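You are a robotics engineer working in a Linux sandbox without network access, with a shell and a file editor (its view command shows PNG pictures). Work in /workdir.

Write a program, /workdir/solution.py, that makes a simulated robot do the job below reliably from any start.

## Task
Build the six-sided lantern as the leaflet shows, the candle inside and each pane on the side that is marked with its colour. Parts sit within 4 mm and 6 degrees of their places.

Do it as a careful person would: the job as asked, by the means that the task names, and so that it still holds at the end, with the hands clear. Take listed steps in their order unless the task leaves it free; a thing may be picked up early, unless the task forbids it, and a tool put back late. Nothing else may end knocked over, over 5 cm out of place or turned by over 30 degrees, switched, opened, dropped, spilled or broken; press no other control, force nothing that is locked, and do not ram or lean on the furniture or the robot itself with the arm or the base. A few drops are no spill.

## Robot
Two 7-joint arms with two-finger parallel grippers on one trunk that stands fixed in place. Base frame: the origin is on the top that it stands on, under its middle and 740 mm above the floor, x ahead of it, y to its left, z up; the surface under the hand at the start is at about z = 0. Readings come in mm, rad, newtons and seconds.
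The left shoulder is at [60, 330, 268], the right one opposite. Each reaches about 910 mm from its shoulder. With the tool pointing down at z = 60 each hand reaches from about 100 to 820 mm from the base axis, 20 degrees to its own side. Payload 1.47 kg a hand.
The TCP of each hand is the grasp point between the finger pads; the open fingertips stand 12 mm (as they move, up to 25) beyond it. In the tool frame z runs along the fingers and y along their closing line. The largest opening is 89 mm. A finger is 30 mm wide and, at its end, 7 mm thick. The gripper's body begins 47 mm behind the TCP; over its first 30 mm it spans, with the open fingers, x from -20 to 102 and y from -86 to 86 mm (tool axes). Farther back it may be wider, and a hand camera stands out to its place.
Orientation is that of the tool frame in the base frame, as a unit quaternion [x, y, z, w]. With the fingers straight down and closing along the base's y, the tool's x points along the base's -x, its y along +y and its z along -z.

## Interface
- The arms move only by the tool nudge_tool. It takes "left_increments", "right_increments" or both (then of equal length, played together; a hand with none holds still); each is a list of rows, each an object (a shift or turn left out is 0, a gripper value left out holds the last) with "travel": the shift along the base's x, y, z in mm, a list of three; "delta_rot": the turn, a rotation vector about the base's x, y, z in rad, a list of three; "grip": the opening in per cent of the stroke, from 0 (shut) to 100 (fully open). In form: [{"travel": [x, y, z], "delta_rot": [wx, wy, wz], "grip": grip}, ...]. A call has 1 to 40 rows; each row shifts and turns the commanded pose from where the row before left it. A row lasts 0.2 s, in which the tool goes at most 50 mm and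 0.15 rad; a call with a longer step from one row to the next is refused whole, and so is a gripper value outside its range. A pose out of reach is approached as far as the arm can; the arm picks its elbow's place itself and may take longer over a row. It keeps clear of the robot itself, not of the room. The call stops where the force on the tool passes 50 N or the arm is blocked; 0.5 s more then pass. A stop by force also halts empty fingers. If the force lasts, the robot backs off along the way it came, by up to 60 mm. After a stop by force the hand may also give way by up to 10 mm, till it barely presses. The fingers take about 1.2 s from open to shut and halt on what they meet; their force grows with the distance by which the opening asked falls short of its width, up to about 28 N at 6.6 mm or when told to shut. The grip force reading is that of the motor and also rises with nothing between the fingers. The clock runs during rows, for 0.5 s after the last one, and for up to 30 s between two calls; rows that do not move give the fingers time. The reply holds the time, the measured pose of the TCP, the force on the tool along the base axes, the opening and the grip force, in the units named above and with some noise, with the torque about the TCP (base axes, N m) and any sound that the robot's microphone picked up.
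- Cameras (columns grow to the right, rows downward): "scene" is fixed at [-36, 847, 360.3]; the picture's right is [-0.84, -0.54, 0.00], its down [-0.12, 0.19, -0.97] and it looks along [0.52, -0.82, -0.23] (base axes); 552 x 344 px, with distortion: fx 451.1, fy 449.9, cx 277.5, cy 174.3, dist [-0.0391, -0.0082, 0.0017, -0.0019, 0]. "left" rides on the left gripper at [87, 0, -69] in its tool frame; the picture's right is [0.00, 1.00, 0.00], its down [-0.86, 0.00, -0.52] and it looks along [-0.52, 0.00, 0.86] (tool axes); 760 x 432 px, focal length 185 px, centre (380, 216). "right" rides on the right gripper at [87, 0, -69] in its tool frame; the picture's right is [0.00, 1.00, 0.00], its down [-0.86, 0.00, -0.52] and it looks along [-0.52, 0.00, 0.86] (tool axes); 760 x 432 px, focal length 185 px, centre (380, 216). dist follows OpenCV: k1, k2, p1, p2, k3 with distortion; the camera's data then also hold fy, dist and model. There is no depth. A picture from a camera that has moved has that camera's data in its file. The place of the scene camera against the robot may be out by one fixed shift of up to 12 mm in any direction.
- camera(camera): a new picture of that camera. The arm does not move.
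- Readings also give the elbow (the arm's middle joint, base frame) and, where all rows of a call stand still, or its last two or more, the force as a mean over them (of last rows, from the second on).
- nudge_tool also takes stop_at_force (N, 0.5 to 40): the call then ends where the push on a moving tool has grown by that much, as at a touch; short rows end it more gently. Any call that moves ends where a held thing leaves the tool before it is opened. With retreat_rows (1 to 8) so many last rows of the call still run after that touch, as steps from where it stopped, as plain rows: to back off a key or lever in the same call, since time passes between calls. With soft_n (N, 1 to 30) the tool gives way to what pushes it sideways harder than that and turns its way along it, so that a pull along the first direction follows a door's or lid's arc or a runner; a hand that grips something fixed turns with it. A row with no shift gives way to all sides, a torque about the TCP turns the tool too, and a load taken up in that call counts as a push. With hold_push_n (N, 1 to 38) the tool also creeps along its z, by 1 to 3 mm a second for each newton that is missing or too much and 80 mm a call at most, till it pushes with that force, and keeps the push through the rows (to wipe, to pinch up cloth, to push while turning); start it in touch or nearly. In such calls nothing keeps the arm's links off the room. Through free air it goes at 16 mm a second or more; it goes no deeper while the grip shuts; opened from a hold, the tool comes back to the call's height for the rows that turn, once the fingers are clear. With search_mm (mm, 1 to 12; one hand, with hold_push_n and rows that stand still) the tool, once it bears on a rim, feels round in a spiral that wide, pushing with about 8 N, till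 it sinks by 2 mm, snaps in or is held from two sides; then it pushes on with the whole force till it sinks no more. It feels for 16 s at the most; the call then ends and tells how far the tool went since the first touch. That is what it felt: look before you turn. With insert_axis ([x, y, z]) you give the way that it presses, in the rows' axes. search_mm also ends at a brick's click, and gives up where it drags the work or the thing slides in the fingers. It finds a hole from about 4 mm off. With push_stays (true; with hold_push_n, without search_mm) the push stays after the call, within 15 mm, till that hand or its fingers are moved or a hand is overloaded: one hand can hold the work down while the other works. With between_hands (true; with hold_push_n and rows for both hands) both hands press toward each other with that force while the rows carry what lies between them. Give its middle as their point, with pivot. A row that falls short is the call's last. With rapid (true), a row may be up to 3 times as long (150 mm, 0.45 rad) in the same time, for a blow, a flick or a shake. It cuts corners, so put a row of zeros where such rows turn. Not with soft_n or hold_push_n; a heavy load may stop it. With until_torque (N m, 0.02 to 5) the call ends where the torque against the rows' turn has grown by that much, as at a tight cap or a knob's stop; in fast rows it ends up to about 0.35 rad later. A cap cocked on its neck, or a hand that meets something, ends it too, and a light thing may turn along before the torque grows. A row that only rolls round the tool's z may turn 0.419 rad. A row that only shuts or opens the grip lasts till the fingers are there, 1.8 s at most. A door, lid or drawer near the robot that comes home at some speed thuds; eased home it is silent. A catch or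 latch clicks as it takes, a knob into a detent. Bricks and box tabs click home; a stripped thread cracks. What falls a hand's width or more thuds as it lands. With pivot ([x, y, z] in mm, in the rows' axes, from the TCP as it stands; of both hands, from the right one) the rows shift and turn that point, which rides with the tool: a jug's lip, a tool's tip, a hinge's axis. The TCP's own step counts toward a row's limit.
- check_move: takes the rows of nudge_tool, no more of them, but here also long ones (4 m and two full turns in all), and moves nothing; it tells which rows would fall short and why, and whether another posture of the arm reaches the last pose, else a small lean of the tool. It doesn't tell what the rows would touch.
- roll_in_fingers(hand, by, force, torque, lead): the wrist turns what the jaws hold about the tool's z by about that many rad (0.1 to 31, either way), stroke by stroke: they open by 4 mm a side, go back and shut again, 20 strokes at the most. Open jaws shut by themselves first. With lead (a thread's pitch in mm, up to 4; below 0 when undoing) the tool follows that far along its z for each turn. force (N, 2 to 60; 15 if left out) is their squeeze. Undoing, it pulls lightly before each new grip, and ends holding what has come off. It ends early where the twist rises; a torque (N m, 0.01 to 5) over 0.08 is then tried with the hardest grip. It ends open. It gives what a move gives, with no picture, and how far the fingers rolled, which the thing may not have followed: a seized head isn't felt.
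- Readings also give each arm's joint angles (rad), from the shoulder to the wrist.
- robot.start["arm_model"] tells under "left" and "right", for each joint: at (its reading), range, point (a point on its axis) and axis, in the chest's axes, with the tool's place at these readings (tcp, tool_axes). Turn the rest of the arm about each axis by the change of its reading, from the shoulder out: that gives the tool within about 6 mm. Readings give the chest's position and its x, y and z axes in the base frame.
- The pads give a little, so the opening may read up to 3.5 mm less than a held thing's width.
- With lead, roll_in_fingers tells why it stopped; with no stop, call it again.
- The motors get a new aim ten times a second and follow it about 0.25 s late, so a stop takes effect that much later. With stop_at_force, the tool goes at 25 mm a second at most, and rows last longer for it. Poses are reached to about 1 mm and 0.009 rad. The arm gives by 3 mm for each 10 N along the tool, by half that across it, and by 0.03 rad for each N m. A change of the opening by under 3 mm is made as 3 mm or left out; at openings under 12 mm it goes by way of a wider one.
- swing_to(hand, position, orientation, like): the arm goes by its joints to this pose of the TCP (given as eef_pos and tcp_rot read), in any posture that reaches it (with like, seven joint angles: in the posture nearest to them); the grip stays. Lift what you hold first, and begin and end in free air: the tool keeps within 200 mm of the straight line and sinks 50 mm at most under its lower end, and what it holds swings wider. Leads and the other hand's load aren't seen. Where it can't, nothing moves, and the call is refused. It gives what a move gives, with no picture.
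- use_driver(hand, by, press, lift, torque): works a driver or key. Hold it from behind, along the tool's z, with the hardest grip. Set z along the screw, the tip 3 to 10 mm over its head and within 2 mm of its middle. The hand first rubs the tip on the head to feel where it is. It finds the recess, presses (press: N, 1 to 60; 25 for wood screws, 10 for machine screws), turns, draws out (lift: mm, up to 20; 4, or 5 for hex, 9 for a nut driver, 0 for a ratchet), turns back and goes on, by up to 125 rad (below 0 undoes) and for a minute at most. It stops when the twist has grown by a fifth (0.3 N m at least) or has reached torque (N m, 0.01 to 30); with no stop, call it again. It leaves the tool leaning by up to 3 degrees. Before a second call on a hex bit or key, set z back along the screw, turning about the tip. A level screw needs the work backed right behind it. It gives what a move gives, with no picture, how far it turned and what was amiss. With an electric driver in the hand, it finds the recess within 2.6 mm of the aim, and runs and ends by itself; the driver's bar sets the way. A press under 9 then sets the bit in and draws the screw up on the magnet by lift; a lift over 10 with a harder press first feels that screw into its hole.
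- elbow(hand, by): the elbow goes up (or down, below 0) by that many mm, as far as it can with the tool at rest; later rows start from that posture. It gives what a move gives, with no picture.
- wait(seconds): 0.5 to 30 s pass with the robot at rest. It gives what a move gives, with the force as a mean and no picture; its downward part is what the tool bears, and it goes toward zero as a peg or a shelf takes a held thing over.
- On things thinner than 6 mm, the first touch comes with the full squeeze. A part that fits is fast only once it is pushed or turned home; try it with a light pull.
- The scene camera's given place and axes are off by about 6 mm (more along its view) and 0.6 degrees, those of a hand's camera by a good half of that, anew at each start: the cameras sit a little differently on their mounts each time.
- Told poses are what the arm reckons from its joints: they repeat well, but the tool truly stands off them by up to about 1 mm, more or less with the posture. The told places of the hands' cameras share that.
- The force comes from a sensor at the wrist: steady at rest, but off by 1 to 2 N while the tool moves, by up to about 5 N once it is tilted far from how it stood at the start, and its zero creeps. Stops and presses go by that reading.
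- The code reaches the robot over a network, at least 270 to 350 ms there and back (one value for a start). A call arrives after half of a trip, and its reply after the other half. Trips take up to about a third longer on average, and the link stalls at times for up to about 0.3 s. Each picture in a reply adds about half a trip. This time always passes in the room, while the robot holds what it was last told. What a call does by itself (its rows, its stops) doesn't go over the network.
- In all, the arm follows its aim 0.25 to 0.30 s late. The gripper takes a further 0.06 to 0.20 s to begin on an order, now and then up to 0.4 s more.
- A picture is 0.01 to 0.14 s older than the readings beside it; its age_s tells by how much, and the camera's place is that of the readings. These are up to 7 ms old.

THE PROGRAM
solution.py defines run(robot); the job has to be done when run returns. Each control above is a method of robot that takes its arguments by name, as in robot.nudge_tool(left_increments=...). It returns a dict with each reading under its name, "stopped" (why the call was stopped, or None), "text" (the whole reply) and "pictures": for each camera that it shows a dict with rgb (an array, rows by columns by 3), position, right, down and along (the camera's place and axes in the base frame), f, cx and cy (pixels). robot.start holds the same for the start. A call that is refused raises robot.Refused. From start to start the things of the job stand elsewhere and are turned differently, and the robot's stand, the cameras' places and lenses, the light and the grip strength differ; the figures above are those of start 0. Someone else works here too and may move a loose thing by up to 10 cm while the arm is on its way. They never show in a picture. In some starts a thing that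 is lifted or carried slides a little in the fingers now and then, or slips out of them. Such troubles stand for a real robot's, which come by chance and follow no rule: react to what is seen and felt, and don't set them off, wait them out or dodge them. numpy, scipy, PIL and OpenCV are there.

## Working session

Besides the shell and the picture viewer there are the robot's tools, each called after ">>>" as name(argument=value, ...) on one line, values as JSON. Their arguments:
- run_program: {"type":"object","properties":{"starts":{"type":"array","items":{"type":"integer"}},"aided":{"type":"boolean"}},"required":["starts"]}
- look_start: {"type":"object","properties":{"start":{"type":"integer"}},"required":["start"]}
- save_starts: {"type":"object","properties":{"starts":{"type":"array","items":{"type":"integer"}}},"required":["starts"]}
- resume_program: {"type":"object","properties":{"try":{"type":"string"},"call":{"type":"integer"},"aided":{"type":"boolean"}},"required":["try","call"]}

Start 0 reads:
time_s: 0.0
left_eef_pos: [401.7, 230.0, 288.2]
left_tcp_rot: [0.0, 1.0, 0.0, 0.0]
left_ft_force: [0.0, 0.0, 0.0]
left_moment: [0.0, 0.0, 0.0]
left_opening: 88.8
left_gripper_force: 0.1
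left_joint angles: [0.644, -0.438, -0.298, 2.271, -0.131, 1.295, -2.735]
left_elbow: [6.0, 390.0, 555.1]
right_eef_pos: [376.4, -108.7, 338.8]
right_tcp_rot: [0.0, 1.0, 0.0, 0.0]
right_ft_force: [0.0, 0.0, 0.0]
right_moment: [0.0, 0.0, 0.0]
right_opening: 88.8
right_gripper_force: 0.0
right_joint angles: [0.845, -0.319, -0.195, 2.04, -0.061, 1.417, -2.473]
right_elbow: [38.9, -369.0, 562.1]
chest position: [0.1, -0.1, 268.1]
chest axes: [[1.0, -0.0002, 0.0], [0.0002, 1.0, 0.0], [0.0, 0.0, 1.0]]
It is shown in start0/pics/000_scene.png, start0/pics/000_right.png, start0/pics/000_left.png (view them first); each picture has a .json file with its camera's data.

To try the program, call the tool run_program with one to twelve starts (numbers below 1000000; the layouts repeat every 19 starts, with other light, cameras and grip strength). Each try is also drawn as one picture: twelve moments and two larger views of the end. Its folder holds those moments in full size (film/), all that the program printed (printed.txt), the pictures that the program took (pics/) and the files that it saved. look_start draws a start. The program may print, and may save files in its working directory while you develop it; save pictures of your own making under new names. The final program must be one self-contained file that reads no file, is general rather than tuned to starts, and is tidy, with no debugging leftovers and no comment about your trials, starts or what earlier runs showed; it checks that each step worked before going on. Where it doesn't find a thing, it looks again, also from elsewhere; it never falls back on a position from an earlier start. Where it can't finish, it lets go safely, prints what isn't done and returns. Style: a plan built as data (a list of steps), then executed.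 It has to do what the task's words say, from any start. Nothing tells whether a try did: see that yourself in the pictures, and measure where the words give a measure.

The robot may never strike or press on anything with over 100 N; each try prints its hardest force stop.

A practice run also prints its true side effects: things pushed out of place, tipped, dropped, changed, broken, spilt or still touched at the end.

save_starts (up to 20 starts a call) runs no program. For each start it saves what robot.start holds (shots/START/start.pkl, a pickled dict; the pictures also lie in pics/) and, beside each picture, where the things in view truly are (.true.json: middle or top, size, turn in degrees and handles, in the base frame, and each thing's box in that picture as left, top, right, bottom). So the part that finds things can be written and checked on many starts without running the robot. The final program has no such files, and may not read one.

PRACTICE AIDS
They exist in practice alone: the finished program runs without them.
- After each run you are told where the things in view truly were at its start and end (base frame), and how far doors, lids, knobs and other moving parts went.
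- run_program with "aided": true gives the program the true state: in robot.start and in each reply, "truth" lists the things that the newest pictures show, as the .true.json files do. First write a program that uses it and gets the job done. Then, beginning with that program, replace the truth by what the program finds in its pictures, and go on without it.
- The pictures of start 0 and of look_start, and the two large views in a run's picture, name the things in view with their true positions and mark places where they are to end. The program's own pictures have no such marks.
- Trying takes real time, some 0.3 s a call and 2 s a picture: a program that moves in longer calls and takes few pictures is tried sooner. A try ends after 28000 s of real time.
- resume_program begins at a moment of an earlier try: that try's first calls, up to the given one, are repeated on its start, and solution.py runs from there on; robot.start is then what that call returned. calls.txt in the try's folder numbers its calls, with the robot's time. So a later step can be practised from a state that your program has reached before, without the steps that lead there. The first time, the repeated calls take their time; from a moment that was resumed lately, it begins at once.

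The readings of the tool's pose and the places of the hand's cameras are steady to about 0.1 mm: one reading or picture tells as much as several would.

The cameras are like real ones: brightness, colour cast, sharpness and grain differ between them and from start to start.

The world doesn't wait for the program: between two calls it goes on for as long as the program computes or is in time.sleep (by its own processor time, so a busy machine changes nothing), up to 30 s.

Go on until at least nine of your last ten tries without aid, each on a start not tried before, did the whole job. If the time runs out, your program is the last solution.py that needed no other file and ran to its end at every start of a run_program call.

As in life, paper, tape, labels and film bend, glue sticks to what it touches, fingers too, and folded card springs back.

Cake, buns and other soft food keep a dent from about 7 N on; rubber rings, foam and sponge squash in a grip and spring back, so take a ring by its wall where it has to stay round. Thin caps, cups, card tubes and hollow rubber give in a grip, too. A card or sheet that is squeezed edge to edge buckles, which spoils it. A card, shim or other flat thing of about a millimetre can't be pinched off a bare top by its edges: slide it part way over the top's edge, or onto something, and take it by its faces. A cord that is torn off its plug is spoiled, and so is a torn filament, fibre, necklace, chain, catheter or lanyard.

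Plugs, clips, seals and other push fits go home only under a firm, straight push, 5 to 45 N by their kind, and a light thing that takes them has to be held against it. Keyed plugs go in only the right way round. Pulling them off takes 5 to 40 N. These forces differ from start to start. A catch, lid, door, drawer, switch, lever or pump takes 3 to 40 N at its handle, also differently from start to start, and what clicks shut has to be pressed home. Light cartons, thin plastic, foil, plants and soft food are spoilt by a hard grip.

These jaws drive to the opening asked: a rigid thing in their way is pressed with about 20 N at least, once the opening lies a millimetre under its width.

```bash
cd /workdir; ls -laR . | head -50; cat start0/pics/*.json; nproc; free -g; python3 -V
```

```text
.:
total 16
drwxr-xr-x  4 agent agent 4096 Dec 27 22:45 .
drwxr-xr-x 22 root  root  4096 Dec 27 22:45 ..
drwxr-xr-x  2 agent agent 4096 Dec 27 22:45 pics
drwxr-xr-x  3 agent agent 4096 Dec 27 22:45 start0

./pics:
total 8
drwxr-xr-x 2 agent agent 4096 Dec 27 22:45 .
drwxr-xr-x 4 agent agent 4096 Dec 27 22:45 ..

./start0:
total 12
drwxr-xr-x 3 agent agent 4096 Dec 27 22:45 .
drwxr-xr-x 4 agent agent 4096 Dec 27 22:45 ..
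drwxr-xr-x 2 agent agent 4096 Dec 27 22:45 pics

./start0/pics:
total 1252
drwxr-xr-x 2 agent agent   4096 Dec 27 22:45 .
drwxr-xr-x 3 agent agent   4096 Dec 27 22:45 ..
-rw-r--r-- 1 agent agent    194 Jan  1  1970 000_left.json
-rw-r--r-- 1 agent agent 417548 Jan  1  1970 000_left.png
-rw-r--r-- 1 agent agent    195 Jan  1  1970 000_right.json
-rw-r--r-- 1 agent agent 530329 Jan  1  1970 000_right.png
-rw-r--r-- 1 agent agent    274 Jan  1  1970 000_scene.json
-rw-r--r-- 1 agent agent 309246 Jan  1  1970 000_scene.png
{"position": [314.5, 229.7, 357.5], "right": [0.0013, 1.0, -0.0006], "down": [0.8564, -0.0009, 0.5163], "along": [0.5163, -0.0011, -0.8564], "f": 185.0, "cx": 380.0, "cy": 216.0, "age_s": 0.027}{"position": [289.9, -110.0, 408.1], "right": [0.0011, 1.0, -0.0012], "down": [0.8568, -0.0003, 0.5156], "along": [0.5156, -0.0016, -0.8568], "f": 185.0, "cx": 380.0, "cy": 216.0, "age_s": 0.019}{"position": [-36.0, 847.0, 360.3], "right": [-0.8432, -0.5376, 0.0], "down": [-0.123, 0.193, -0.9735], "along": [0.5233, -0.8208, -0.2289], "f": 451.1, "cx": 277.5, "cy": 174.3, "fy": 449.9, "dist": [-0.0391, -0.0082, 0.0017, -0.0019, 0], "model": "radial", "age_s": 0.028}2
               total        used        free      shared  buff/cache   available
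Mem:               3           0           3           0           0           3
Swap:              0           0           0
Python 3.13.15
```

View /workdir/start0/pics/000_scene.png

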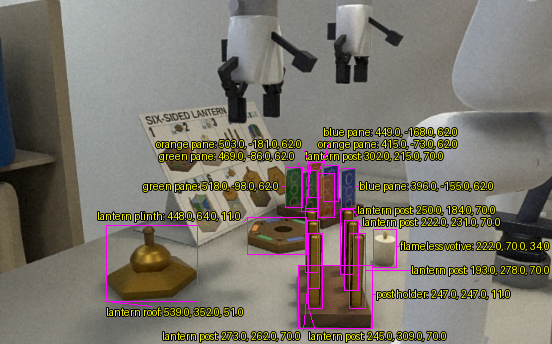

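View /workdir/start0/pics/000_right.png

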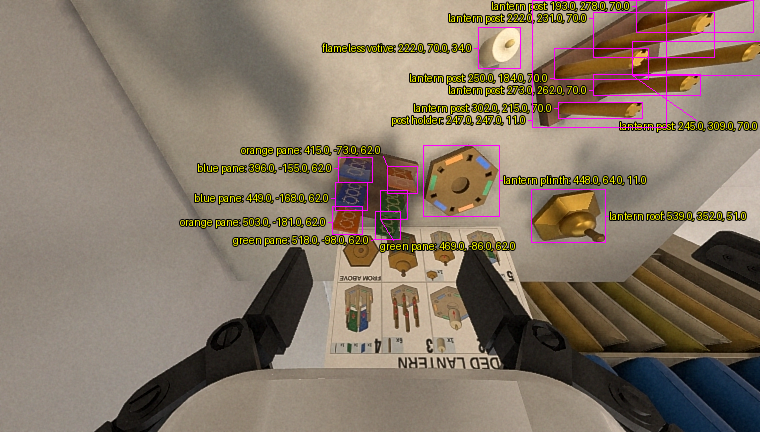

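View /workdir/start0/pics/000_left.png

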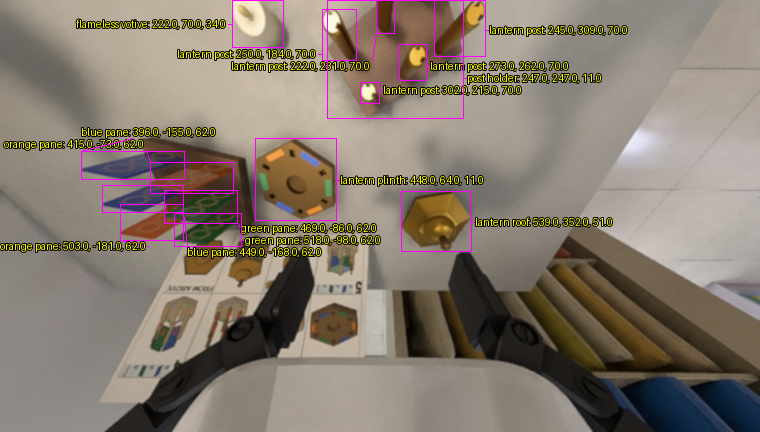

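>>> save_starts(starts=[0,1,2,3,4,5,6,7,8,9,10,11,12,13,14,15,16,17,18])

```text
shots/0: start.pkl, pics/000_scene.true.json, pics/000_right.true.json, pics/000_left.true.json
shots/1: start.pkl, pics/000_scene.true.json, pics/000_right.true.json, pics/000_left.true.json
shots/2: start.pkl, pics/000_scene.true.json, pics/000_right.true.json, pics/000_left.true.json
shots/3: start.pkl, pics/000_scene.true.json, pics/000_right.true.json, pics/000_left.true.json
shots/4: start.pkl, pics/000_scene.true.json, pics/000_right.true.json, pics/000_left.true.json
shots/5: start.pkl, pics/000_scene.true.json, pics/000_right.true.json, pics/000_left.true.json
shots/6: start.pkl, pics/000_scene.true.json, pics/000_right.true.json, pics/000_left.true.json
shots/7: start.pkl, pics/000_scene.true.json, pics/000_right.true.json, pics/000_left.true.json
shots/8: start.pkl, pics/000_scene.true.json, pics/000_right.true.json, pics/000_left.true.json
shots/9: start.pkl, pics/000_scene.true.json, pics/000_right.true.json, pics/000_left.true.json
shots/10: start.pkl, pics/000_scene.true.json, pics/000_right.true.json, pics/000_left.true.json
shots/11: start.pkl, pics/000_scene.true.json, pics/000_right.true.json, pics/000_left.true.json
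shots/12: start.pkl, pics/000_scene.true.json, pics/000_right.true.json, pics/000_left.true.json
shots/13: start.pkl, pics/000_scene.true.json, pics/000_right.true.json, pics/000_left.true.json
shots/14: start.pkl, pics/000_scene.true.json, pics/000_right.true.json, pics/000_left.true.json
shots/15: start.pkl, pics/000_scene.true.json, pics/000_right.true.json, pics/000_left.true.json
shots/16: start.pkl, pics/000_scene.true.json, pics/000_right.true.json, pics/000_left.true.json
shots/17: start.pkl, pics/000_scene.true.json, pics/000_right.true.json, pics/000_left.true.json
shots/18: start.pkl, pics/000_scene.true.json, pics/000_right.true.json, pics/000_left.true.json
```

```bash
cd /workdir; ls shots/0 shots/0/pics; cat shots/0/pics/000_scene.true.json; echo; python3 -c "
import pickle
s=pickle.load(open('shots/0/start.pkl','rb'))
for k,v in s.items():
    if k=='pictures':
        for c,p in v.items(): print(c,{a:(b if a!='rgb' else b.shape) for a,b in p.items()})
    else: print(k,repr(v))
"; pip list 2>/dev/null; which gcc g++ cc
```

```text
shots/0:
pics
start.pkl

shots/0/pics:
000_left.json
000_left.png
000_left.true.json
000_right.json
000_right.png
000_right.true.json
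000_scene.json
000_scene.png
000_scene.true.json
{"time_s": 0.0, "things": [{"name": "lantern plinth", "centre": [448.0, 64.0, 11.0], "size": [164.0, 142.0, 22.0], "yaw": -6.0, "tilt": 0, "foot_top_z": [0.0, 22.0], "box": [247, 217, 306, 254]}, {"name": "lantern post", "centre": [193.0, 278.0, 70.0], "size": [18.0, 18.0, 124.0], "yaw": -59.0, "tilt": 0, "foot_top_z": [8.0, 132.0], "box": [349, 233, 365, 308]}, {"name": "lantern post", "centre": [222.0, 231.0, 70.0], "size": [18.0, 18.0, 124.0], "yaw": -59.0, "tilt": 0, "foot_top_z": [8.0, 132.0], "box": [344, 220, 358, 290]}, {"name": "lantern post", "centre": [250.0, 184.0, 70.0], "size": [18.0, 18.0, 124.0], "yaw": -59.0, "tilt": 0, "foot_top_z": [8.0, 132.0], "box": [340, 209, 353, 274]}, {"name": "lantern post", "centre": [245.0, 309.0, 70.0], "size": [18.0, 18.0, 124.0], "yaw": -59.0, "tilt": 0, "foot_top_z": [8.0, 132.0], "box": [308, 233, 322, 308]}, {"name": "lantern post", "centre": [273.0, 262.0, 70.0], "size": [18.0, 18.0, 124.0], "yaw": -59.0, "tilt": 0, "foot_top_z": [8.0, 132.0], "box": [307, 220, 319, 288]}, {"name": "lantern post", "centre": [302.0, 215.0, 70.0], "size": [18.0, 18.0, 124.0], "yaw": -59.0, "tilt": 0, "foot_top_z": [8.0, 132.0], "box": [305, 208, 317, 272]}, {"name": "orange pane", "centre": [415.0, -73.0, 62.0], "size": [51.0, 4.0, 108.0], "yaw": -103.0, "tilt": 2, "foot_top_z": [8.0, 116.0], "box": [318, 173, 334, 217]}, {"name": "green pane", "centre": [469.0, -86.0, 62.0], "size": [51.0, 4.0, 108.0], "yaw": -103.0, "tilt": 2, "foot_top_z": [8.0, 116.0], "box": [301, 170, 317, 211]}, {"name": "blue pane", "centre": [396.0, -155.0, 62.0], "size": [51.0, 4.0, 108.0], "yaw": -103.0, "tilt": 2, "foot_top_z": [8.0, 116.0], "box": [341, 168, 355, 208]}, {"name": "orange pane", "centre": [503.0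, -181.0, 62.0], "size": [51.0, 4.0, 108.0], "yaw": -103.0, "tilt": 2, "foot_top_z": [8.0, 116.0], "box": [308, 162, 321, 197]}, {"name": "green pane", "centre": [518.0, -98.0, 62.0], "size": [51.0, 4.0, 108.0], "yaw": -103.0, "tilt": 2, "foot_top_z": [8.0, 116.0], "box": [285, 167, 302, 207]}, {"name": "blue pane", "centre": [449.0, -168.0, 62.0], "size": [51.0, 4.0, 108.0], "yaw": -103.0, "tilt": 2, "foot_top_z": [8.0, 116.0], "box": [323, 165, 338, 201]}, {"name": "flameless votive", "centre": [222.0, 70.0, 34.0], "size": [38.0, 38.0, 68.0], "yaw": -107.0, "tilt": 0, "foot_top_z": [0.0, 68.0], "box": [373, 229, 396, 267]}, {"name": "lantern roof", "centre": [539.0, 352.0, 51.0], "size": [152.0, 132.0, 102.0], "yaw": 161.0, "tilt": 0, "foot_top_z": [0.0, 102.0], "box": [106, 225, 197, 301]}, {"name": "post holder", "centre": [247.0, 247.0, 11.0], "size": [160.0, 100.0, 22.0], "yaw": -59.0, "tilt": 0, "foot_top_z": [0.0, 22.0], "box": [298, 265, 372, 328]}]}
stopped None
text 'time_s: 0.0\nleft_eef_pos: [401.7, 230.0, 288.2]\nleft_tcp_rot: [0.0, 1.0, 0.0, 0.0]\nleft_ft_force: [0.0, 0.0, 0.0]\nleft_moment: [0.0, 0.0, 0.0]\nleft_opening: 88.8\nleft_gripper_force: 0.1\nleft_joint angles: [0.644, -0.438, -0.298, 2.271, -0.131, 1.295, -2.735]\nleft_elbow: [6.0, 390.0, 555.1]\nright_eef_pos: [376.4, -108.7, 338.8]\nright_tcp_rot: [0.0, 1.0, 0.0, 0.0]\nright_ft_force: [0.0, 0.0, 0.0]\nright_moment: [0.0, 0.0, 0.0]\nright_opening: 88.8\nright_gripper_force: 0.0\nright_joint angles: [0.845, -0.319, -0.195, 2.04, -0.061, 1.417, -2.473]\nright_elbow: [38.9, -369.0, 562.1]\nchest position: [0.1, -0.1, 268.1]\nchest axes: [[1.0, -0.0002, 0.0], [0.0002, 1.0, 0.0], [0.0, 0.0, 1.0]]'
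time_s 0.0
left_eef_pos [401.7, 230.0, 288.2]
left_tcp_rot [0.0, 1.0, 0.0, 0.0]
left_ft_force [0.0, 0.0, 0.0]
left_moment [0.0, 0.0, 0.0]
left_opening 88.8
left_gripper_force 0.1
left_joint angles [0.644, -0.438, -0.298, 2.271, -0.131, 1.295, -2.735]
left_elbow [6.0, 390.0, 555.1]
right_eef_pos [376.4, -108.7, 338.8]
right_tcp_rot [0.0, 1.0, 0.0, 0.0]
right_ft_force [0.0, 0.0, 0.0]
right_moment [0.0, 0.0, 0.0]
right_opening 88.8
right_gripper_force 0.0
right_joint angles [0.845, -0.319, -0.195, 2.04, -0.061, 1.417, -2.473]
right_elbow [38.9, -369.0, 562.1]
chest position [0.1, -0.1, 268.1]
chest axes [[1.0, -0.0002, 0.0], [0.0002, 1.0, 0.0], [0.0, 0.0, 1.0]]
scene {'position': array([-36. , 847. , 360.3]), 'right': array([-0.8432, -0.5376,  0.    ]), 'down': array([-0.123 ,  0.193 , -0.9735]), 'along': array([ 0.5233, -0.8208, -0.2289]), 'f': 451.1, 'cx': 277.5, 'cy': 174.3, 'fy': 449.9, 'dist': array([-0.0391, -0.0082,  0.0017, -0.0019,  0.    ]), 'model': 'radial', 'age_s': 0.028, 'rgb': (344, 552, 3)}
right {'position': array([ 289.9, -110. ,  408.1]), 'right': array([ 0.0011,  1.    , -0.0012]), 'down': array([ 8.568e-01, -3.000e-04,  5.156e-01]), 'along': array([ 0.5156, -0.0016, -0.8568]), 'f': 185.0, 'cx': 380.0, 'cy': 216.0, 'age_s': 0.019, 'rgb': (432, 760, 3)}
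left {'position': array([314.5, 229.7, 357.5]), 'right': array([ 1.3e-03,  1.0e+00, -6.0e-04]), 'down': array([ 0.8564, -0.0009,  0.5163]), 'along': array([ 0.5163, -0.0011, -0.8564]), 'f': 185.0, 'cx': 380.0, 'cy': 216.0, 'age_s': 0.027, 'rgb': (432, 760, 3)}
arm_model {'left': {'at': [0.64368, -0.43878, -0.29915, 2.27085, -0.13055, 1.29469, -2.73458], 'range': [[-3.05433, 3.05433], [-2.02458, 2.05949], [-3.05433, 3.05433], [-0.05236, 3.15905], [-3.05433, 3.05433], [-1.65806, 3.10669], [-3.05433, 3.05433]], 'point': [[60.0, 330.0, 0.0], [60.0, 330.0, 0.0], [-39.6, 404.7, 265.3], [6.0, 389.8, 286.6], [331.9, 260.3, 267.1], [331.9, 260.3, 267.1], [401.6, 230.2, 170.1]], 'axis': [[0.0, 0.0, -1.0], [0.6001, 0.7999, 0.0], [0.3398, -0.255, -0.9053], [0.3601, 0.9245, -0.1252], [-0.8834, 0.381, 0.2727], [0.396, 0.9182, 0.0], [0.0, 0.0, 1.0]], 'slides': [False, False, False, False, False, False, False], 'tcp': [401.6, 230.2, 20.3], 'tool_axes': [[-1.0, 0.0001, 0.0], [0.0001, 1.0, 0.0], [0.0, 0.0, -1.0]]}, 'right': {'at': [0.84422, -0.3194, -0.19548, 2.04029, -0.06196, 1.41651, -2.47348], 'range': [[-3.05433, 3.05433], [-2.02458, 2.05949], [-3.05433, 3.05433], [-0.05236, 3.15905], [-3.05433, 3.05433], [-1.65806, 3.10669], [-3.05433, 3.05433]], 'point': [[60.0, -330.0, 0.0], [60.0, -330.0, 0.0], [-1.1, -398.8, 278.2], [39.0, -369.0, 294.4], [317.0, -155.7, 317.8], [317.0, -155.7, 317.8], [376.5, -108.7, 220.7]], 'axis': [[0.0, 0.0, 1.0], [-0.7475, 0.6643, 0.0], [-0.2086, -0.2347, 0.9494], [-0.6108, 0.7894, 0.061], [0.7755, 0.6121, -0.1548], [-0.6195, 0.785, -0.0002], [-0.0008, -0.0008, -1.0]], 'slides': [False, False, False, False, False, False, False], 'tcp': [376.4, -108.8, 70.9], 'tool_axes': [[-1.0, 0.0, 0.0008], [0.0, 1.0, -0.0008], [-0.0008, -0.0008, -1.0]]}}which: no gcc in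 (/usr/local/sbin:/usr/local/bin:/usr/sbin:/usr/bin:/sbin:/bin)
which: no g++ in (/usr/local/sbin:/usr/local/bin:/usr/sbin:/usr/bin:/sbin:/bin)
which: no cc in (/usr/local/sbin:/usr/local/bin:/usr/sbin:/usr/bin:/sbin:/bin)
```

```bash
cd /workdir; python3 -c "
import numpy, scipy, cv2, PIL; print(numpy.__version__, scipy.__version__, cv2.__version__, PIL.__version__)
try:
    import matplotlib; print(matplotlib.__version__)
except Exception as e: print(e)
"
cat > layouts.py <<'E'
import json,pickle,numpy as np,cv2
def things(s):
    out=[]
    for c in ['scene','left','right']:
        for t in json.load(open(f'shots/{s}/pics/000_{c}.true.json'))['things']:
            if not any(o['name']==t['name'] and o['centre']==t['centre'] for o in out): out.append(t)
    return out
if __name__=='__main__':
    tiles=[]
    for s in range(19):
        st=pickle.load(open(f'shots/{s}/start.pkl','rb'))
        print('==',s,st['left_eef_pos'],st['right_eef_pos'],st['left_tcp_rot'],st['right_tcp_rot'],st['chest position'],st['pictures']['scene']['position'],st['pictures']['scene']['rgb'].shape,st['pictures']['left']['rgb'].shape,st['pictures']['left']['f'])
        im=np.full((400,560,3),255,np.uint8)
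        P=lambda x,y:(int(280-y*.5),int(390-x*.5))
        seen=set()
        T=things(s)
        for t in T:
            if t['name'] not in seen: print('  ',t['name'],t['centre'],t['size'],t['yaw'],t['tilt'],t['foot_top_z'],sum(u['name']==t['name'] for u in T),{k:v for k,v in t.items() if k not in 'name centre size yaw tilt foot_top_z box'})
            seen.add(t['name'])
            a=np.radians(t['yaw']);R=np.array([[np.cos(a),-np.sin(a)],[np.sin(a),np.cos(a)]])
            pts=[P(*(np.array(t['centre'][:2])+R@np.array([i*t['size'][0]/2,j*t['size'][1]/2]))) for i,j in[(1,1),(1,-1),(-1,-1),(-1,1)]]
            col={'blue':(255,0,0),'gree':(0,160,0),'oran':(0,128,255)}.get(t['name'][:4],(0,0,0))
            cv2.polylines(im,[np.array(pts)],True,col,1)
            if t['name'] in('lantern plinth','lantern roof','flameless votive'):cv2.putText(im,t['name'].split()[1],P(t['centre'][0],t['centre'][1]+40),0,.4,(0,0,200))
        for y in(330,-330):cv2.circle(im,P(60,y),8,(0,0,0))
        cv2.putText(im,str(s),(5,25),0,.8,(0,0,0));cv2.rectangle(im,(0,0),(559,399),(0,0,0))
        tiles.append(im)
    tiles.append(tiles[0]*0)
    cv2.imwrite('layouts.png',np.vstack([np.hstack(tiles[i:i+4]) for i in range(0,20,4)]))
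E
python3 layouts.py
```

```text
2.3.5 1.16.1 4.12.0 12.3.0
No module named 'matplotlib'
== 0 [401.7, 230.0, 288.2] [376.4, -108.7, 338.8] [0.0, 1.0, 0.0, 0.0] [0.0, 1.0, 0.0, 0.0] [0.1, -0.1, 268.1] [-36.  847.  360.3] (344, 552, 3) (432, 760, 3) 185.0
   lantern plinth [448.0, 64.0, 11.0] [164.0, 142.0, 22.0] -6.0 0 [0.0, 22.0] 1 {}
   lantern post [193.0, 278.0, 70.0] [18.0, 18.0, 124.0] -59.0 0 [8.0, 132.0] 6 {}
   orange pane [415.0, -73.0, 62.0] [51.0, 4.0, 108.0] -103.0 2 [8.0, 116.0] 2 {}
   green pane [469.0, -86.0, 62.0] [51.0, 4.0, 108.0] -103.0 2 [8.0, 116.0] 2 {}
   blue pane [396.0, -155.0, 62.0] [51.0, 4.0, 108.0] -103.0 2 [8.0, 116.0] 2 {}
   flameless votive [222.0, 70.0, 34.0] [38.0, 38.0, 68.0] -107.0 0 [0.0, 68.0] 1 {}
   lantern roof [539.0, 352.0, 51.0] [152.0, 132.0, 102.0] 161.0 0 [0.0, 102.0] 1 {}
   post holder [247.0, 247.0, 11.0] [160.0, 100.0, 22.0] -59.0 0 [0.0, 22.0] 1 {}
== 1 [401.4, 231.9, 300.8] [380.6, -91.1, 348.2] [-0.001, 1.0, 0.001, -0.001] [-0.001, 1.0, 0.0, 0.001] [0.0, 0.1, 267.9] [-86.2  21.  777.2] (344, 552, 3) (432, 760, 3) 185.0
   lantern plinth [226.0, 97.0, 11.0] [164.0, 142.0, 22.0] 67.0 0 [0.0, 22.0] 1 {}
   lantern post [212.0, 414.0, 70.0] [18.0, 18.0, 124.0] -92.0 0 [8.0, 132.0] 6 {}
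   orange pane [314.0, -153.0, 62.0] [51.0, 4.0, 108.0] -62.0 2 [8.0, 116.0] 2 {}
   green pane [363.0, -127.0, 62.0] [51.0, 4.0, 108.0] -62.0 2 [8.0, 116.0] 2 {}
   blue pane [353.0, -227.0, 62.0] [51.0, 4.0, 108.0] -62.0 2 [8.0, 116.0] 2 {}
   flameless votive [359.0, 79.0, 34.0] [38.0, 38.0, 68.0] -90.0 0 [0.0, 68.0] 1 {}
   lantern roof [427.0, 453.0, 51.0] [152.0, 132.0, 102.0] 74.0 0 [0.0, 102.0] 1 {}
   pane holder [381.0, -165.0, 12.0] [160.0, 150.0, 24.0] -62.0 0 [0.0, 24.0] 1 {}
== 2 [420.5, 508.3, 311.6] [388.9, 43.9, 345.0] [0.002, 1.0, 0.001, 0.0] [0.0, 1.0, 0.0, 0.0] [0.1, 0.1, 268.0] [-78.8 954.4 387.9] (344, 552, 3) (432, 760, 3) 185.0
   lantern plinth [276.0, 156.0, 11.0] [164.0, 142.0, 22.0] 23.0 0 [0.0, 22.0] 1 {}
   lantern post [235.0, 421.0, 70.0] [18.0, 18.0, 124.0] -90.0 0 [8.0, 132.0] 6 {}
   orange pane [238.0, -1.0, 62.0] [51.0, 4.0, 108.0] -100.0 2 [8.0, 116.0] 2 {}
   green pane [293.0, -10.0, 62.0] [51.0, 4.0, 108.0] -100.0 2 [8.0, 116.0] 2 {}
   blue pane [224.0, -84.0, 62.0] [51.0, 4.0, 108.0] -100.0 2 [8.0, 116.0] 2 {}
   flameless votive [419.0, 41.0, 34.0] [38.0, 38.0, 68.0] 80.0 0 [0.0, 68.0] 1 {}
   lantern roof [476.0, 462.0, 51.0] [152.0, 132.0, 102.0] 178.0 0 [0.0, 102.0] 1 {}
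   leaflet [629.0, 100.0, 133.0] [420.0, 193.0, 265.0] -90.0 0 [0.0, 265.0] 1 {}
== 3 [383.7, 79.2, 313.4] [382.6, -260.5, 352.5] [-0.001, 1.0, 0.0, -0.001] [-0.001, 1.0, 0.0, 0.002] [0.1, 0.0, 268.0] [-6.0000e-01  1.2118e+03  4.4250e+02] (344, 552, 3) (432, 760, 3) 185.0
   lantern plinth [429.0, -2.0, 11.0] [164.0, 142.0, 22.0] 180.0 0 [0.0, 22.0] 1 {}
   lantern post [156.0, 172.0, 70.0] [18.0, 18.0, 124.0] -62.0 0 [8.0, 132.0] 6 {}
   orange pane [359.0, -189.0, 62.0] [51.0, 4.0, 108.0] -123.0 2 [8.0, 116.0] 2 {}
   green pane [406.0, -219.0, 62.0] [51.0, 4.0, 108.0] -123.0 2 [8.0, 116.0] 2 {}
   blue pane [314.0, -260.0, 62.0] [51.0, 4.0, 108.0] -123.0 2 [8.0, 116.0] 2 {}
   flameless votive [260.0, -4.0, 34.0] [38.0, 38.0, 68.0] -114.0 0 [0.0, 68.0] 1 {}
   lantern roof [457.0, 353.0, 51.0] [152.0, 132.0, 102.0] -152.0 0 [0.0, 102.0] 1 {}
   pane holder [381.0, -253.0, 12.0] [160.0, 150.0, 24.0] -123.0 0 [0.0, 24.0] 1 {}
== 4 [427.8, 175.9, 290.9] [436.2, -155.0, 286.3] [0.001, 1.0, 0.0, 0.0] [0.0, 1.0, 0.0, 0.0] [0.1, -0.0, 267.9] [ 62.6 832.3 329.6] (344, 552, 3) (432, 760, 3) 185.0
   lantern plinth [349.0, 17.0, 11.0] [164.0, 142.0, 22.0] 174.0 0 [0.0, 22.0] 1 {}
   lantern post [285.0, 320.0, 70.0] [18.0, 18.0, 124.0] -90.0 0 [8.0, 132.0] 6 {}
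   orange pane [221.0, -142.0, 62.0] [51.0, 4.0, 108.0] -101.0 2 [8.0, 116.0] 2 {}
   green pane [275.0, -153.0, 62.0] [51.0, 4.0, 108.0] -101.0 2 [8.0, 116.0] 2 {}
   blue pane [205.0, -224.0, 62.0] [51.0, 4.0, 108.0] -101.0 2 [8.0, 116.0] 2 {}
   flameless votive [202.0, 139.0, 34.0] [38.0, 38.0, 68.0] -78.0 0 [0.0, 68.0] 1 {}
   lantern roof [450.0, 224.0, 51.0] [152.0, 132.0, 102.0] -92.0 0 [0.0, 102.0] 1 {}
   post holder [315.0, 265.0, 11.0] [160.0, 100.0, 22.0] -90.0 0 [0.0, 22.0] 1 {}
== 5 [108.9, 728.1, 243.0] [390.2, 33.8, 328.3] [0.0, 1.0, 0.002, 0.001] [0.0, 1.0, 0.0, 0.0] [0.0, 0.0, 268.0] [  56.1  556.6 1029.1] (344, 552, 3) (432, 760, 3) 185.0
   lantern plinth [319.0, 146.0, 11.0] [164.0, 142.0, 22.0] 169.0 0 [0.0, 22.0] 1 {}
   lantern post [209.0, 437.0, 70.0] [18.0, 18.0, 124.0] -73.0 0 [8.0, 132.0] 6 {}
   orange pane [353.0, -1.0, 62.0] [51.0, 4.0, 108.0] -109.0 2 [8.0, 116.0] 2 {}
   green pane [404.0, -19.0, 62.0] [51.0, 4.0, 108.0] -109.0 2 [8.0, 116.0] 2 {}
   blue pane [325.0, -80.0, 62.0] [51.0, 4.0, 108.0] -109.0 2 [8.0, 116.0] 2 {}
   flameless votive [138.0, 134.0, 34.0] [38.0, 38.0, 68.0] -145.0 0 [0.0, 68.0] 1 {}
   lantern roof [451.0, 418.0, 51.0] [152.0, 132.0, 102.0] 23.0 0 [0.0, 102.0] 1 {}
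   leaflet [609.0, 45.0, 133.0] [420.0, 193.0, 265.0] -93.0 0 [0.0, 265.0] 1 {}
== 6 [377.0, 106.6, 344.9] [394.3, -242.3, 277.8] [0.001, 1.0, 0.0, 0.001] [0.0, 1.0, 0.0, 0.002] [-0.0, -0.1, 267.8] [ -25.3  -25.3 1045.4] (344, 552, 3) (432, 760, 3) 185.0
   lantern plinth [409.0, -72.0, 11.0] [164.0, 142.0, 22.0] 174.0 0 [0.0, 22.0] 1 {}
   lantern post [284.0, 264.0, 70.0] [18.0, 18.0, 124.0] -82.0 0 [8.0, 132.0] 6 {}
   orange pane [265.0, -212.0, 62.0] [51.0, 4.0, 108.0] -113.0 2 [8.0, 116.0] 2 {}
   green pane [316.0, -233.0, 62.0] [51.0, 4.0, 108.0] -113.0 2 [8.0, 116.0] 2 {}
   blue pane [232.0, -289.0, 62.0] [51.0, 4.0, 108.0] -113.0 2 [8.0, 116.0] 2 {}
   flameless votive [118.0, 237.0, 34.0] [38.0, 38.0, 68.0] 164.0 0 [0.0, 68.0] 1 {}
   lantern roof [567.0, 306.0, 51.0] [152.0, 132.0, 102.0] -74.0 0 [0.0, 102.0] 1 {}
   pane holder [297.0, -271.0, 12.0] [160.0, 150.0, 24.0] -113.0 0 [0.0, 24.0] 1 {}
== 7 [384.9, 70.0, 288.9] [215.7, -578.7, 264.4] [0.0, 1.0, 0.0, -0.001] [0.001, 1.0, 0.001, 0.0] [0.1, 0.1, 267.9] [-25.  664.2 540.8] (344, 552, 3) (432, 760, 3) 185.0
   lantern plinth [416.0, -73.0, 11.0] [164.0, 142.0, 22.0] 37.0 0 [0.0, 22.0] 1 {}
   lantern post [302.0, 247.0, 70.0] [18.0, 18.0, 124.0] -107.0 0 [8.0, 132.0] 6 {}
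   orange pane [321.0, -291.0, 62.0] [51.0, 4.0, 108.0] -62.0 2 [8.0, 116.0] 2 {}
   green pane [370.0, -265.0, 62.0] [51.0, 4.0, 108.0] -62.0 2 [8.0, 116.0] 2 {}
   blue pane [361.0, -365.0, 62.0] [51.0, 4.0, 108.0] -62.0 2 [8.0, 116.0] 2 {}
   flameless votive [249.0, 34.0, 34.0] [38.0, 38.0, 68.0] 75.0 0 [0.0, 68.0] 1 {}
   lantern roof [508.0, 258.0, 51.0] [152.0, 132.0, 102.0] 140.0 0 [0.0, 102.0] 1 {}
   post holder [315.0, 186.0, 11.0] [160.0, 100.0, 22.0] -107.0 0 [0.0, 22.0] 1 {}
== 8 [112.4, 726.7, 272.5] [461.1, -41.9, 249.2] [0.001, 1.0, 0.0, 0.0] [0.0, 1.0, 0.0, 0.0] [0.1, 0.0, 267.8] [-398.7 -329.5  445.4] (344, 552, 3) (432, 760, 3) 185.0
   lantern plinth [350.0, 128.0, 11.0] [164.0, 142.0, 22.0] 157.0 0 [0.0, 22.0] 1 {}
   lantern post [218.0, 467.0, 70.0] [18.0, 18.0, 124.0] -105.0 0 [8.0, 132.0] 6 {}
   orange pane [255.0, -46.0, 62.0] [51.0, 4.0, 108.0] -92.0 2 [8.0, 116.0] 2 {}
   green pane [310.0, -48.0, 62.0] [51.0, 4.0, 108.0] -92.0 2 [8.0, 116.0] 2 {}
   blue pane [252.0, -130.0, 62.0] [51.0, 4.0, 108.0] -92.0 2 [8.0, 116.0] 2 {}
   flameless votive [178.0, 163.0, 34.0] [38.0, 38.0, 68.0] -93.0 0 [0.0, 68.0] 1 {}
   lantern roof [428.0, 441.0, 51.0] [152.0, 132.0, 102.0] -54.0 0 [0.0, 102.0] 1 {}
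   leaflet [579.0, 100.0, 133.0] [420.0, 193.0, 265.0] -90.0 0 [0.0, 265.0] 1 {}
== 9 [436.4, 153.8, 297.3] [349.0, -178.2, 346.3] [0.0, 1.0, 0.0, 0.0] [0.001, 1.0, -0.001, 0.0] [0.1, 0.1, 267.9] [-38.9 767.  460.4] (344, 552, 3) (432, 760, 3) 185.0
   lantern plinth [408.0, 76.0, 11.0] [164.0, 142.0, 22.0] -164.0 0 [0.0, 22.0] 1 {}
   lantern post [197.0, 290.0, 70.0] [18.0, 18.0, 124.0] -88.0 0 [8.0, 132.0] 6 {}
   orange pane [312.0, -177.0, 62.0] [51.0, 4.0, 108.0] -78.0 2 [8.0, 116.0] 2 {}
   green pane [366.0, -165.0, 62.0] [51.0, 4.0, 108.0] -78.0 2 [8.0, 116.0] 2 {}
   blue pane [330.0, -259.0, 62.0] [51.0, 4.0, 108.0] -78.0 2 [8.0, 116.0] 2 {}
   flameless votive [307.0, -58.0, 34.0] [38.0, 38.0, 68.0] 55.0 0 [0.0, 68.0] 1 {}
   lantern roof [457.0, 312.0, 51.0] [152.0, 132.0, 102.0] -81.0 0 [0.0, 102.0] 1 {}
   leaflet [654.0, 9.0, 133.0] [420.0, 193.0, 265.0] -91.0 0 [0.0, 265.0] 1 {}
== 10 [371.0, 125.1, 308.8] [413.4, -207.8, 315.3] [0.001, 1.0, 0.0, 0.0] [0.0, 1.0, 0.0, 0.0] [0.2, 0.0, 268.1] [ -89.2   -0.  1062.3] (344, 552, 3) (432, 760, 3) 185.0
   lantern plinth [368.0, 31.0, 11.0] [164.0, 142.0, 22.0] -42.0 0 [0.0, 22.0] 1 {}
   lantern post [194.0, 331.0, 70.0] [18.0, 18.0, 124.0] -104.0 0 [8.0, 132.0] 6 {}
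   orange pane [242.0, -158.0, 62.0] [51.0, 4.0, 108.0] -84.0 2 [8.0, 116.0] 2 {}
   green pane [297.0, -153.0, 62.0] [51.0, 4.0, 108.0] -84.0 2 [8.0, 116.0] 2 {}
   blue pane [250.0, -242.0, 62.0] [51.0, 4.0, 108.0] -84.0 2 [8.0, 116.0] 2 {}
   flameless votive [214.0, -41.0, 34.0] [38.0, 38.0, 68.0] 155.0 0 [0.0, 68.0] 1 {}
   lantern roof [415.0, 375.0, 51.0] [152.0, 132.0, 102.0] -116.0 0 [0.0, 102.0] 1 {}
   leaflet [625.0, -124.0, 133.0] [420.0, 193.0, 265.0] -90.0 0 [0.0, 265.0] 1 {}
== 11 [460.0, 50.5, 221.9] [366.5, -281.8, 321.7] [0.0, 1.0, 0.0, 0.0] [0.0, 1.0, 0.003, 0.0] [-0.0, -0.0, 268.2] [129.6 736.5 414.6] (344, 552, 3) (432, 760, 3) 185.0
   lantern plinth [206.0, -37.0, 11.0] [164.0, 142.0, 22.0] 73.0 0 [0.0, 22.0] 1 {}
   lantern post [289.0, 243.0, 70.0] [18.0, 18.0, 124.0] -82.0 0 [8.0, 132.0] 6 {}
   orange pane [269.0, -251.0, 62.0] [51.0, 4.0, 108.0] -76.0 2 [8.0, 116.0] 2 {}
   green pane [323.0, -238.0, 62.0] [51.0, 4.0, 108.0] -76.0 2 [8.0, 116.0] 2 {}
   blue pane [290.0, -332.0, 62.0] [51.0, 4.0, 108.0] -76.0 2 [8.0, 116.0] 2 {}
   flameless votive [405.0, 43.0, 34.0] [38.0, 38.0, 68.0] -82.0 0 [0.0, 68.0] 1 {}
   lantern roof [535.0, 220.0, 51.0] [152.0, 132.0, 102.0] 3.0 0 [0.0, 102.0] 1 {}
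   post holder [326.0, 193.0, 11.0] [160.0, 100.0, 22.0] -82.0 0 [0.0, 22.0] 1 {}
== 12 [423.2, 189.4, 255.0] [409.2, -216.1, 290.3] [0.0, 1.0, 0.0, 0.001] [0.0, 1.0, 0.0, 0.0] [0.1, -0.1, 268.1] [  79.4 1218.   391.4] (344, 552, 3) (432, 760, 3) 185.0
   lantern plinth [347.0, 21.0, 11.0] [164.0, 142.0, 22.0] -101.0 0 [0.0, 22.0] 1 {}
   lantern post [222.0, 305.0, 70.0] [18.0, 18.0, 124.0] -73.0 0 [8.0, 132.0] 6 {}
   orange pane [264.0, -172.0, 62.0] [51.0, 4.0, 108.0] -81.0 2 [8.0, 116.0] 2 {}
   green pane [319.0, -163.0, 62.0] [51.0, 4.0, 108.0] -81.0 2 [8.0, 116.0] 2 {}
   blue pane [278.0, -255.0, 62.0] [51.0, 4.0, 108.0] -81.0 2 [8.0, 116.0] 2 {}
   flameless votive [200.0, 47.0, 34.0] [38.0, 38.0, 68.0] -19.0 0 [0.0, 68.0] 1 {}
   lantern roof [593.0, 288.0, 51.0] [152.0, 132.0, 102.0] -41.0 0 [0.0, 102.0] 1 {}
   pane holder [324.0, -205.0, 12.0] [160.0, 150.0, 24.0] -81.0 0 [0.0, 24.0] 1 {}
== 13 [430.6, 169.0, 301.4] [417.5, -200.2, 309.0] [0.0, 1.0, 0.0, 0.0] [0.0, 1.0, -0.001, 0.001] [0.1, 0.0, 268.0] [-44.9 -63.9 987.3] (344, 552, 3) (432, 760, 3) 185.0
   lantern plinth [367.0, 56.0, 11.0] [164.0, 142.0, 22.0] 112.0 0 [0.0, 22.0] 1 {}
   lantern post [108.0, 210.0, 70.0] [18.0, 18.0, 124.0] -77.0 0 [8.0, 132.0] 6 {}
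   orange pane [317.0, -120.0, 62.0] [51.0, 4.0, 108.0] -100.0 2 [8.0, 116.0] 2 {}
   green pane [371.0, -130.0, 62.0] [51.0, 4.0, 108.0] -100.0 2 [8.0, 116.0] 2 {}
   blue pane [302.0, -203.0, 62.0] [51.0, 4.0, 108.0] -100.0 2 [8.0, 116.0] 2 {}
   flameless votive [215.0, -73.0, 34.0] [38.0, 38.0, 68.0] 22.0 0 [0.0, 68.0] 1 {}
   lantern roof [448.0, 380.0, 51.0] [152.0, 132.0, 102.0] -110.0 0 [0.0, 102.0] 1 {}
   pane holder [362.0, -171.0, 12.0] [160.0, 150.0, 24.0] -100.0 0 [0.0, 24.0] 1 {}
== 14 [380.9, 91.7, 296.6] [344.0, -186.9, 351.7] [0.0, 1.0, 0.0, 0.0] [0.0, 1.0, 0.0, 0.0] [-0.0, -0.1, 268.0] [-80.4  10.6 780.8] (344, 552, 3) (432, 760, 3) 185.0
   lantern plinth [260.0, -1.0, 11.0] [164.0, 142.0, 22.0] 85.0 0 [0.0, 22.0] 1 {}
   lantern post [280.0, 283.0, 70.0] [18.0, 18.0, 124.0] -112.0 0 [8.0, 132.0] 6 {}
   orange pane [279.0, -224.0, 62.0] [51.0, 4.0, 108.0] -68.0 2 [8.0, 116.0] 2 {}
   green pane [331.0, -203.0, 62.0] [51.0, 4.0, 108.0] -68.0 2 [8.0, 116.0] 2 {}
   blue pane [310.0, -302.0, 62.0] [51.0, 4.0, 108.0] -68.0 2 [8.0, 116.0] 2 {}
   flameless votive [427.0, -94.0, 34.0] [38.0, 38.0, 68.0] 175.0 0 [0.0, 68.0] 1 {}
   lantern roof [532.0, 325.0, 51.0] [152.0, 132.0, 102.0] 134.0 0 [0.0, 102.0] 1 {}
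   leaflet [582.0, -48.0, 133.0] [420.0, 193.0, 265.0] -88.0 0 [0.0, 265.0] 1 {}
== 15 [449.1, 111.9, 269.6] [374.1, -272.4, 315.1] [0.0, 1.0, 0.0, 0.0] [0.001, 1.0, 0.002, 0.001] [0.1, -0.0, 267.9] [-1250.9  2282.    721.6] (344, 552, 3) (432, 760, 3) 185.0
   lantern plinth [200.0, -16.0, 11.0] [164.0, 142.0, 22.0] -12.0 0 [0.0, 22.0] 1 {}
   lantern post [306.0, 285.0, 70.0] [18.0, 18.0, 124.0] -122.0 0 [8.0, 132.0] 6 {}
   orange pane [223.0, -163.0, 62.0] [51.0, 4.0, 108.0] -120.0 2 [8.0, 116.0] 2 {}
   green pane [271.0, -190.0, 62.0] [51.0, 4.0, 108.0] -120.0 2 [8.0, 116.0] 2 {}
   blue pane [181.0, -236.0, 62.0] [51.0, 4.0, 108.0] -120.0 2 [8.0, 116.0] 2 {}
   flameless votive [389.0, 9.0, 34.0] [38.0, 38.0, 68.0] 44.0 0 [0.0, 68.0] 1 {}
   lantern roof [520.0, 326.0, 51.0] [152.0, 132.0, 102.0] 45.0 0 [0.0, 102.0] 1 {}
   leaflet [657.0, -35.0, 133.0] [420.0, 193.0, 265.0] -88.0 0 [0.0, 265.0] 1 {}
== 16 [431.4, 168.4, 296.2] [367.3, -136.5, 347.1] [0.0, 1.0, 0.0, 0.0] [0.0, 1.0, 0.0, 0.0] [0.1, 0.1, 267.8] [-53.  -87.2 997. ] (344, 552, 3) (432, 760, 3) 185.0
   lantern plinth [290.0, 22.0, 11.0] [164.0, 142.0, 22.0] 19.0 0 [0.0, 22.0] 1 {}
   lantern post [271.0, 306.0, 70.0] [18.0, 18.0, 124.0] -105.0 0 [8.0, 132.0] 6 {}
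   orange pane [188.0, -142.0, 62.0] [51.0, 4.0, 108.0] -114.0 2 [8.0, 116.0] 2 {}
   green pane [238.0, -164.0, 62.0] [51.0, 4.0, 108.0] -114.0 2 [8.0, 116.0] 2 {}
   blue pane [154.0, -218.0, 62.0] [51.0, 4.0, 108.0] -114.0 2 [8.0, 116.0] 2 {}
   flameless votive [459.0, 84.0, 34.0] [38.0, 38.0, 68.0] 147.0 0 [0.0, 68.0] 1 {}
   lantern roof [506.0, 301.0, 51.0] [152.0, 132.0, 102.0] 92.0 0 [0.0, 102.0] 1 {}
   post holder [286.0, 245.0, 11.0] [160.0, 100.0, 22.0] -105.0 0 [0.0, 22.0] 1 {}
== 17 [419.5, 196.7, 267.4] [437.9, -151.2, 298.7] [0.0, 1.0, 0.0, 0.001] [0.001, 1.0, 0.0, 0.001] [-0.0, 0.2, 268.1] [ 81.7 140.6 980.4] (344, 552, 3) (432, 760, 3) 185.0
   lantern plinth [366.0, 42.0, 11.0] [164.0, 142.0, 22.0] -26.0 0 [0.0, 22.0] 1 {}
   lantern post [257.0, 358.0, 70.0] [18.0, 18.0, 124.0] -103.0 0 [8.0, 132.0] 6 {}
   orange pane [354.0, -127.0, 62.0] [51.0, 4.0, 108.0] -93.0 2 [8.0, 116.0] 2 {}
   green pane [408.0, -129.0, 62.0] [51.0, 4.0, 108.0] -93.0 2 [8.0, 116.0] 2 {}
   blue pane [350.0, -211.0, 62.0] [51.0, 4.0, 108.0] -93.0 2 [8.0, 116.0] 2 {}
   flameless votive [221.0, 164.0, 34.0] [38.0, 38.0, 68.0] -90.0 0 [0.0, 68.0] 1 {}
   lantern roof [493.0, 341.0, 51.0] [152.0, 132.0, 102.0] -30.0 0 [0.0, 102.0] 1 {}
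   pane holder [405.0, -171.0, 12.0] [160.0, 150.0, 24.0] -93.0 0 [0.0, 24.0] 1 {}
== 18 [387.8, 56.2, 298.8] [399.2, -234.2, 280.2] [0.0, 1.0, -0.001, 0.0] [0.002, 1.0, 0.001, 0.0] [0.0, -0.1, 268.1] [ 109.7 -198.7  987.9] (344, 552, 3) (432, 760, 3) 185.0
   lantern plinth [177.0, -45.0, 11.0] [164.0, 142.0, 22.0] -100.0 0 [0.0, 22.0] 1 {}
   lantern post [197.0, 261.0, 70.0] [18.0, 18.0, 124.0] -93.0 0 [8.0, 132.0] 6 {}
   orange pane [419.0, -149.0, 62.0] [51.0, 4.0, 108.0] -122.0 2 [8.0, 116.0] 2 {}
   green pane [466.0, -179.0, 62.0] [51.0, 4.0, 108.0] -122.0 2 [8.0, 116.0] 2 {}
   blue pane [374.0, -220.0, 62.0] [51.0, 4.0, 108.0] -122.0 2 [8.0, 116.0] 2 {}
   flameless votive [348.0, 46.0, 34.0] [38.0, 38.0, 68.0] 75.0 0 [0.0, 68.0] 1 {}
   lantern roof [582.0, 303.0, 51.0] [152.0, 132.0, 102.0] 7.0 0 [0.0, 102.0] 1 {}
   pane holder [442.0, -213.0, 12.0] [160.0, 150.0, 24.0] -122.0 0 [0.0, 24.0] 1 {}
```

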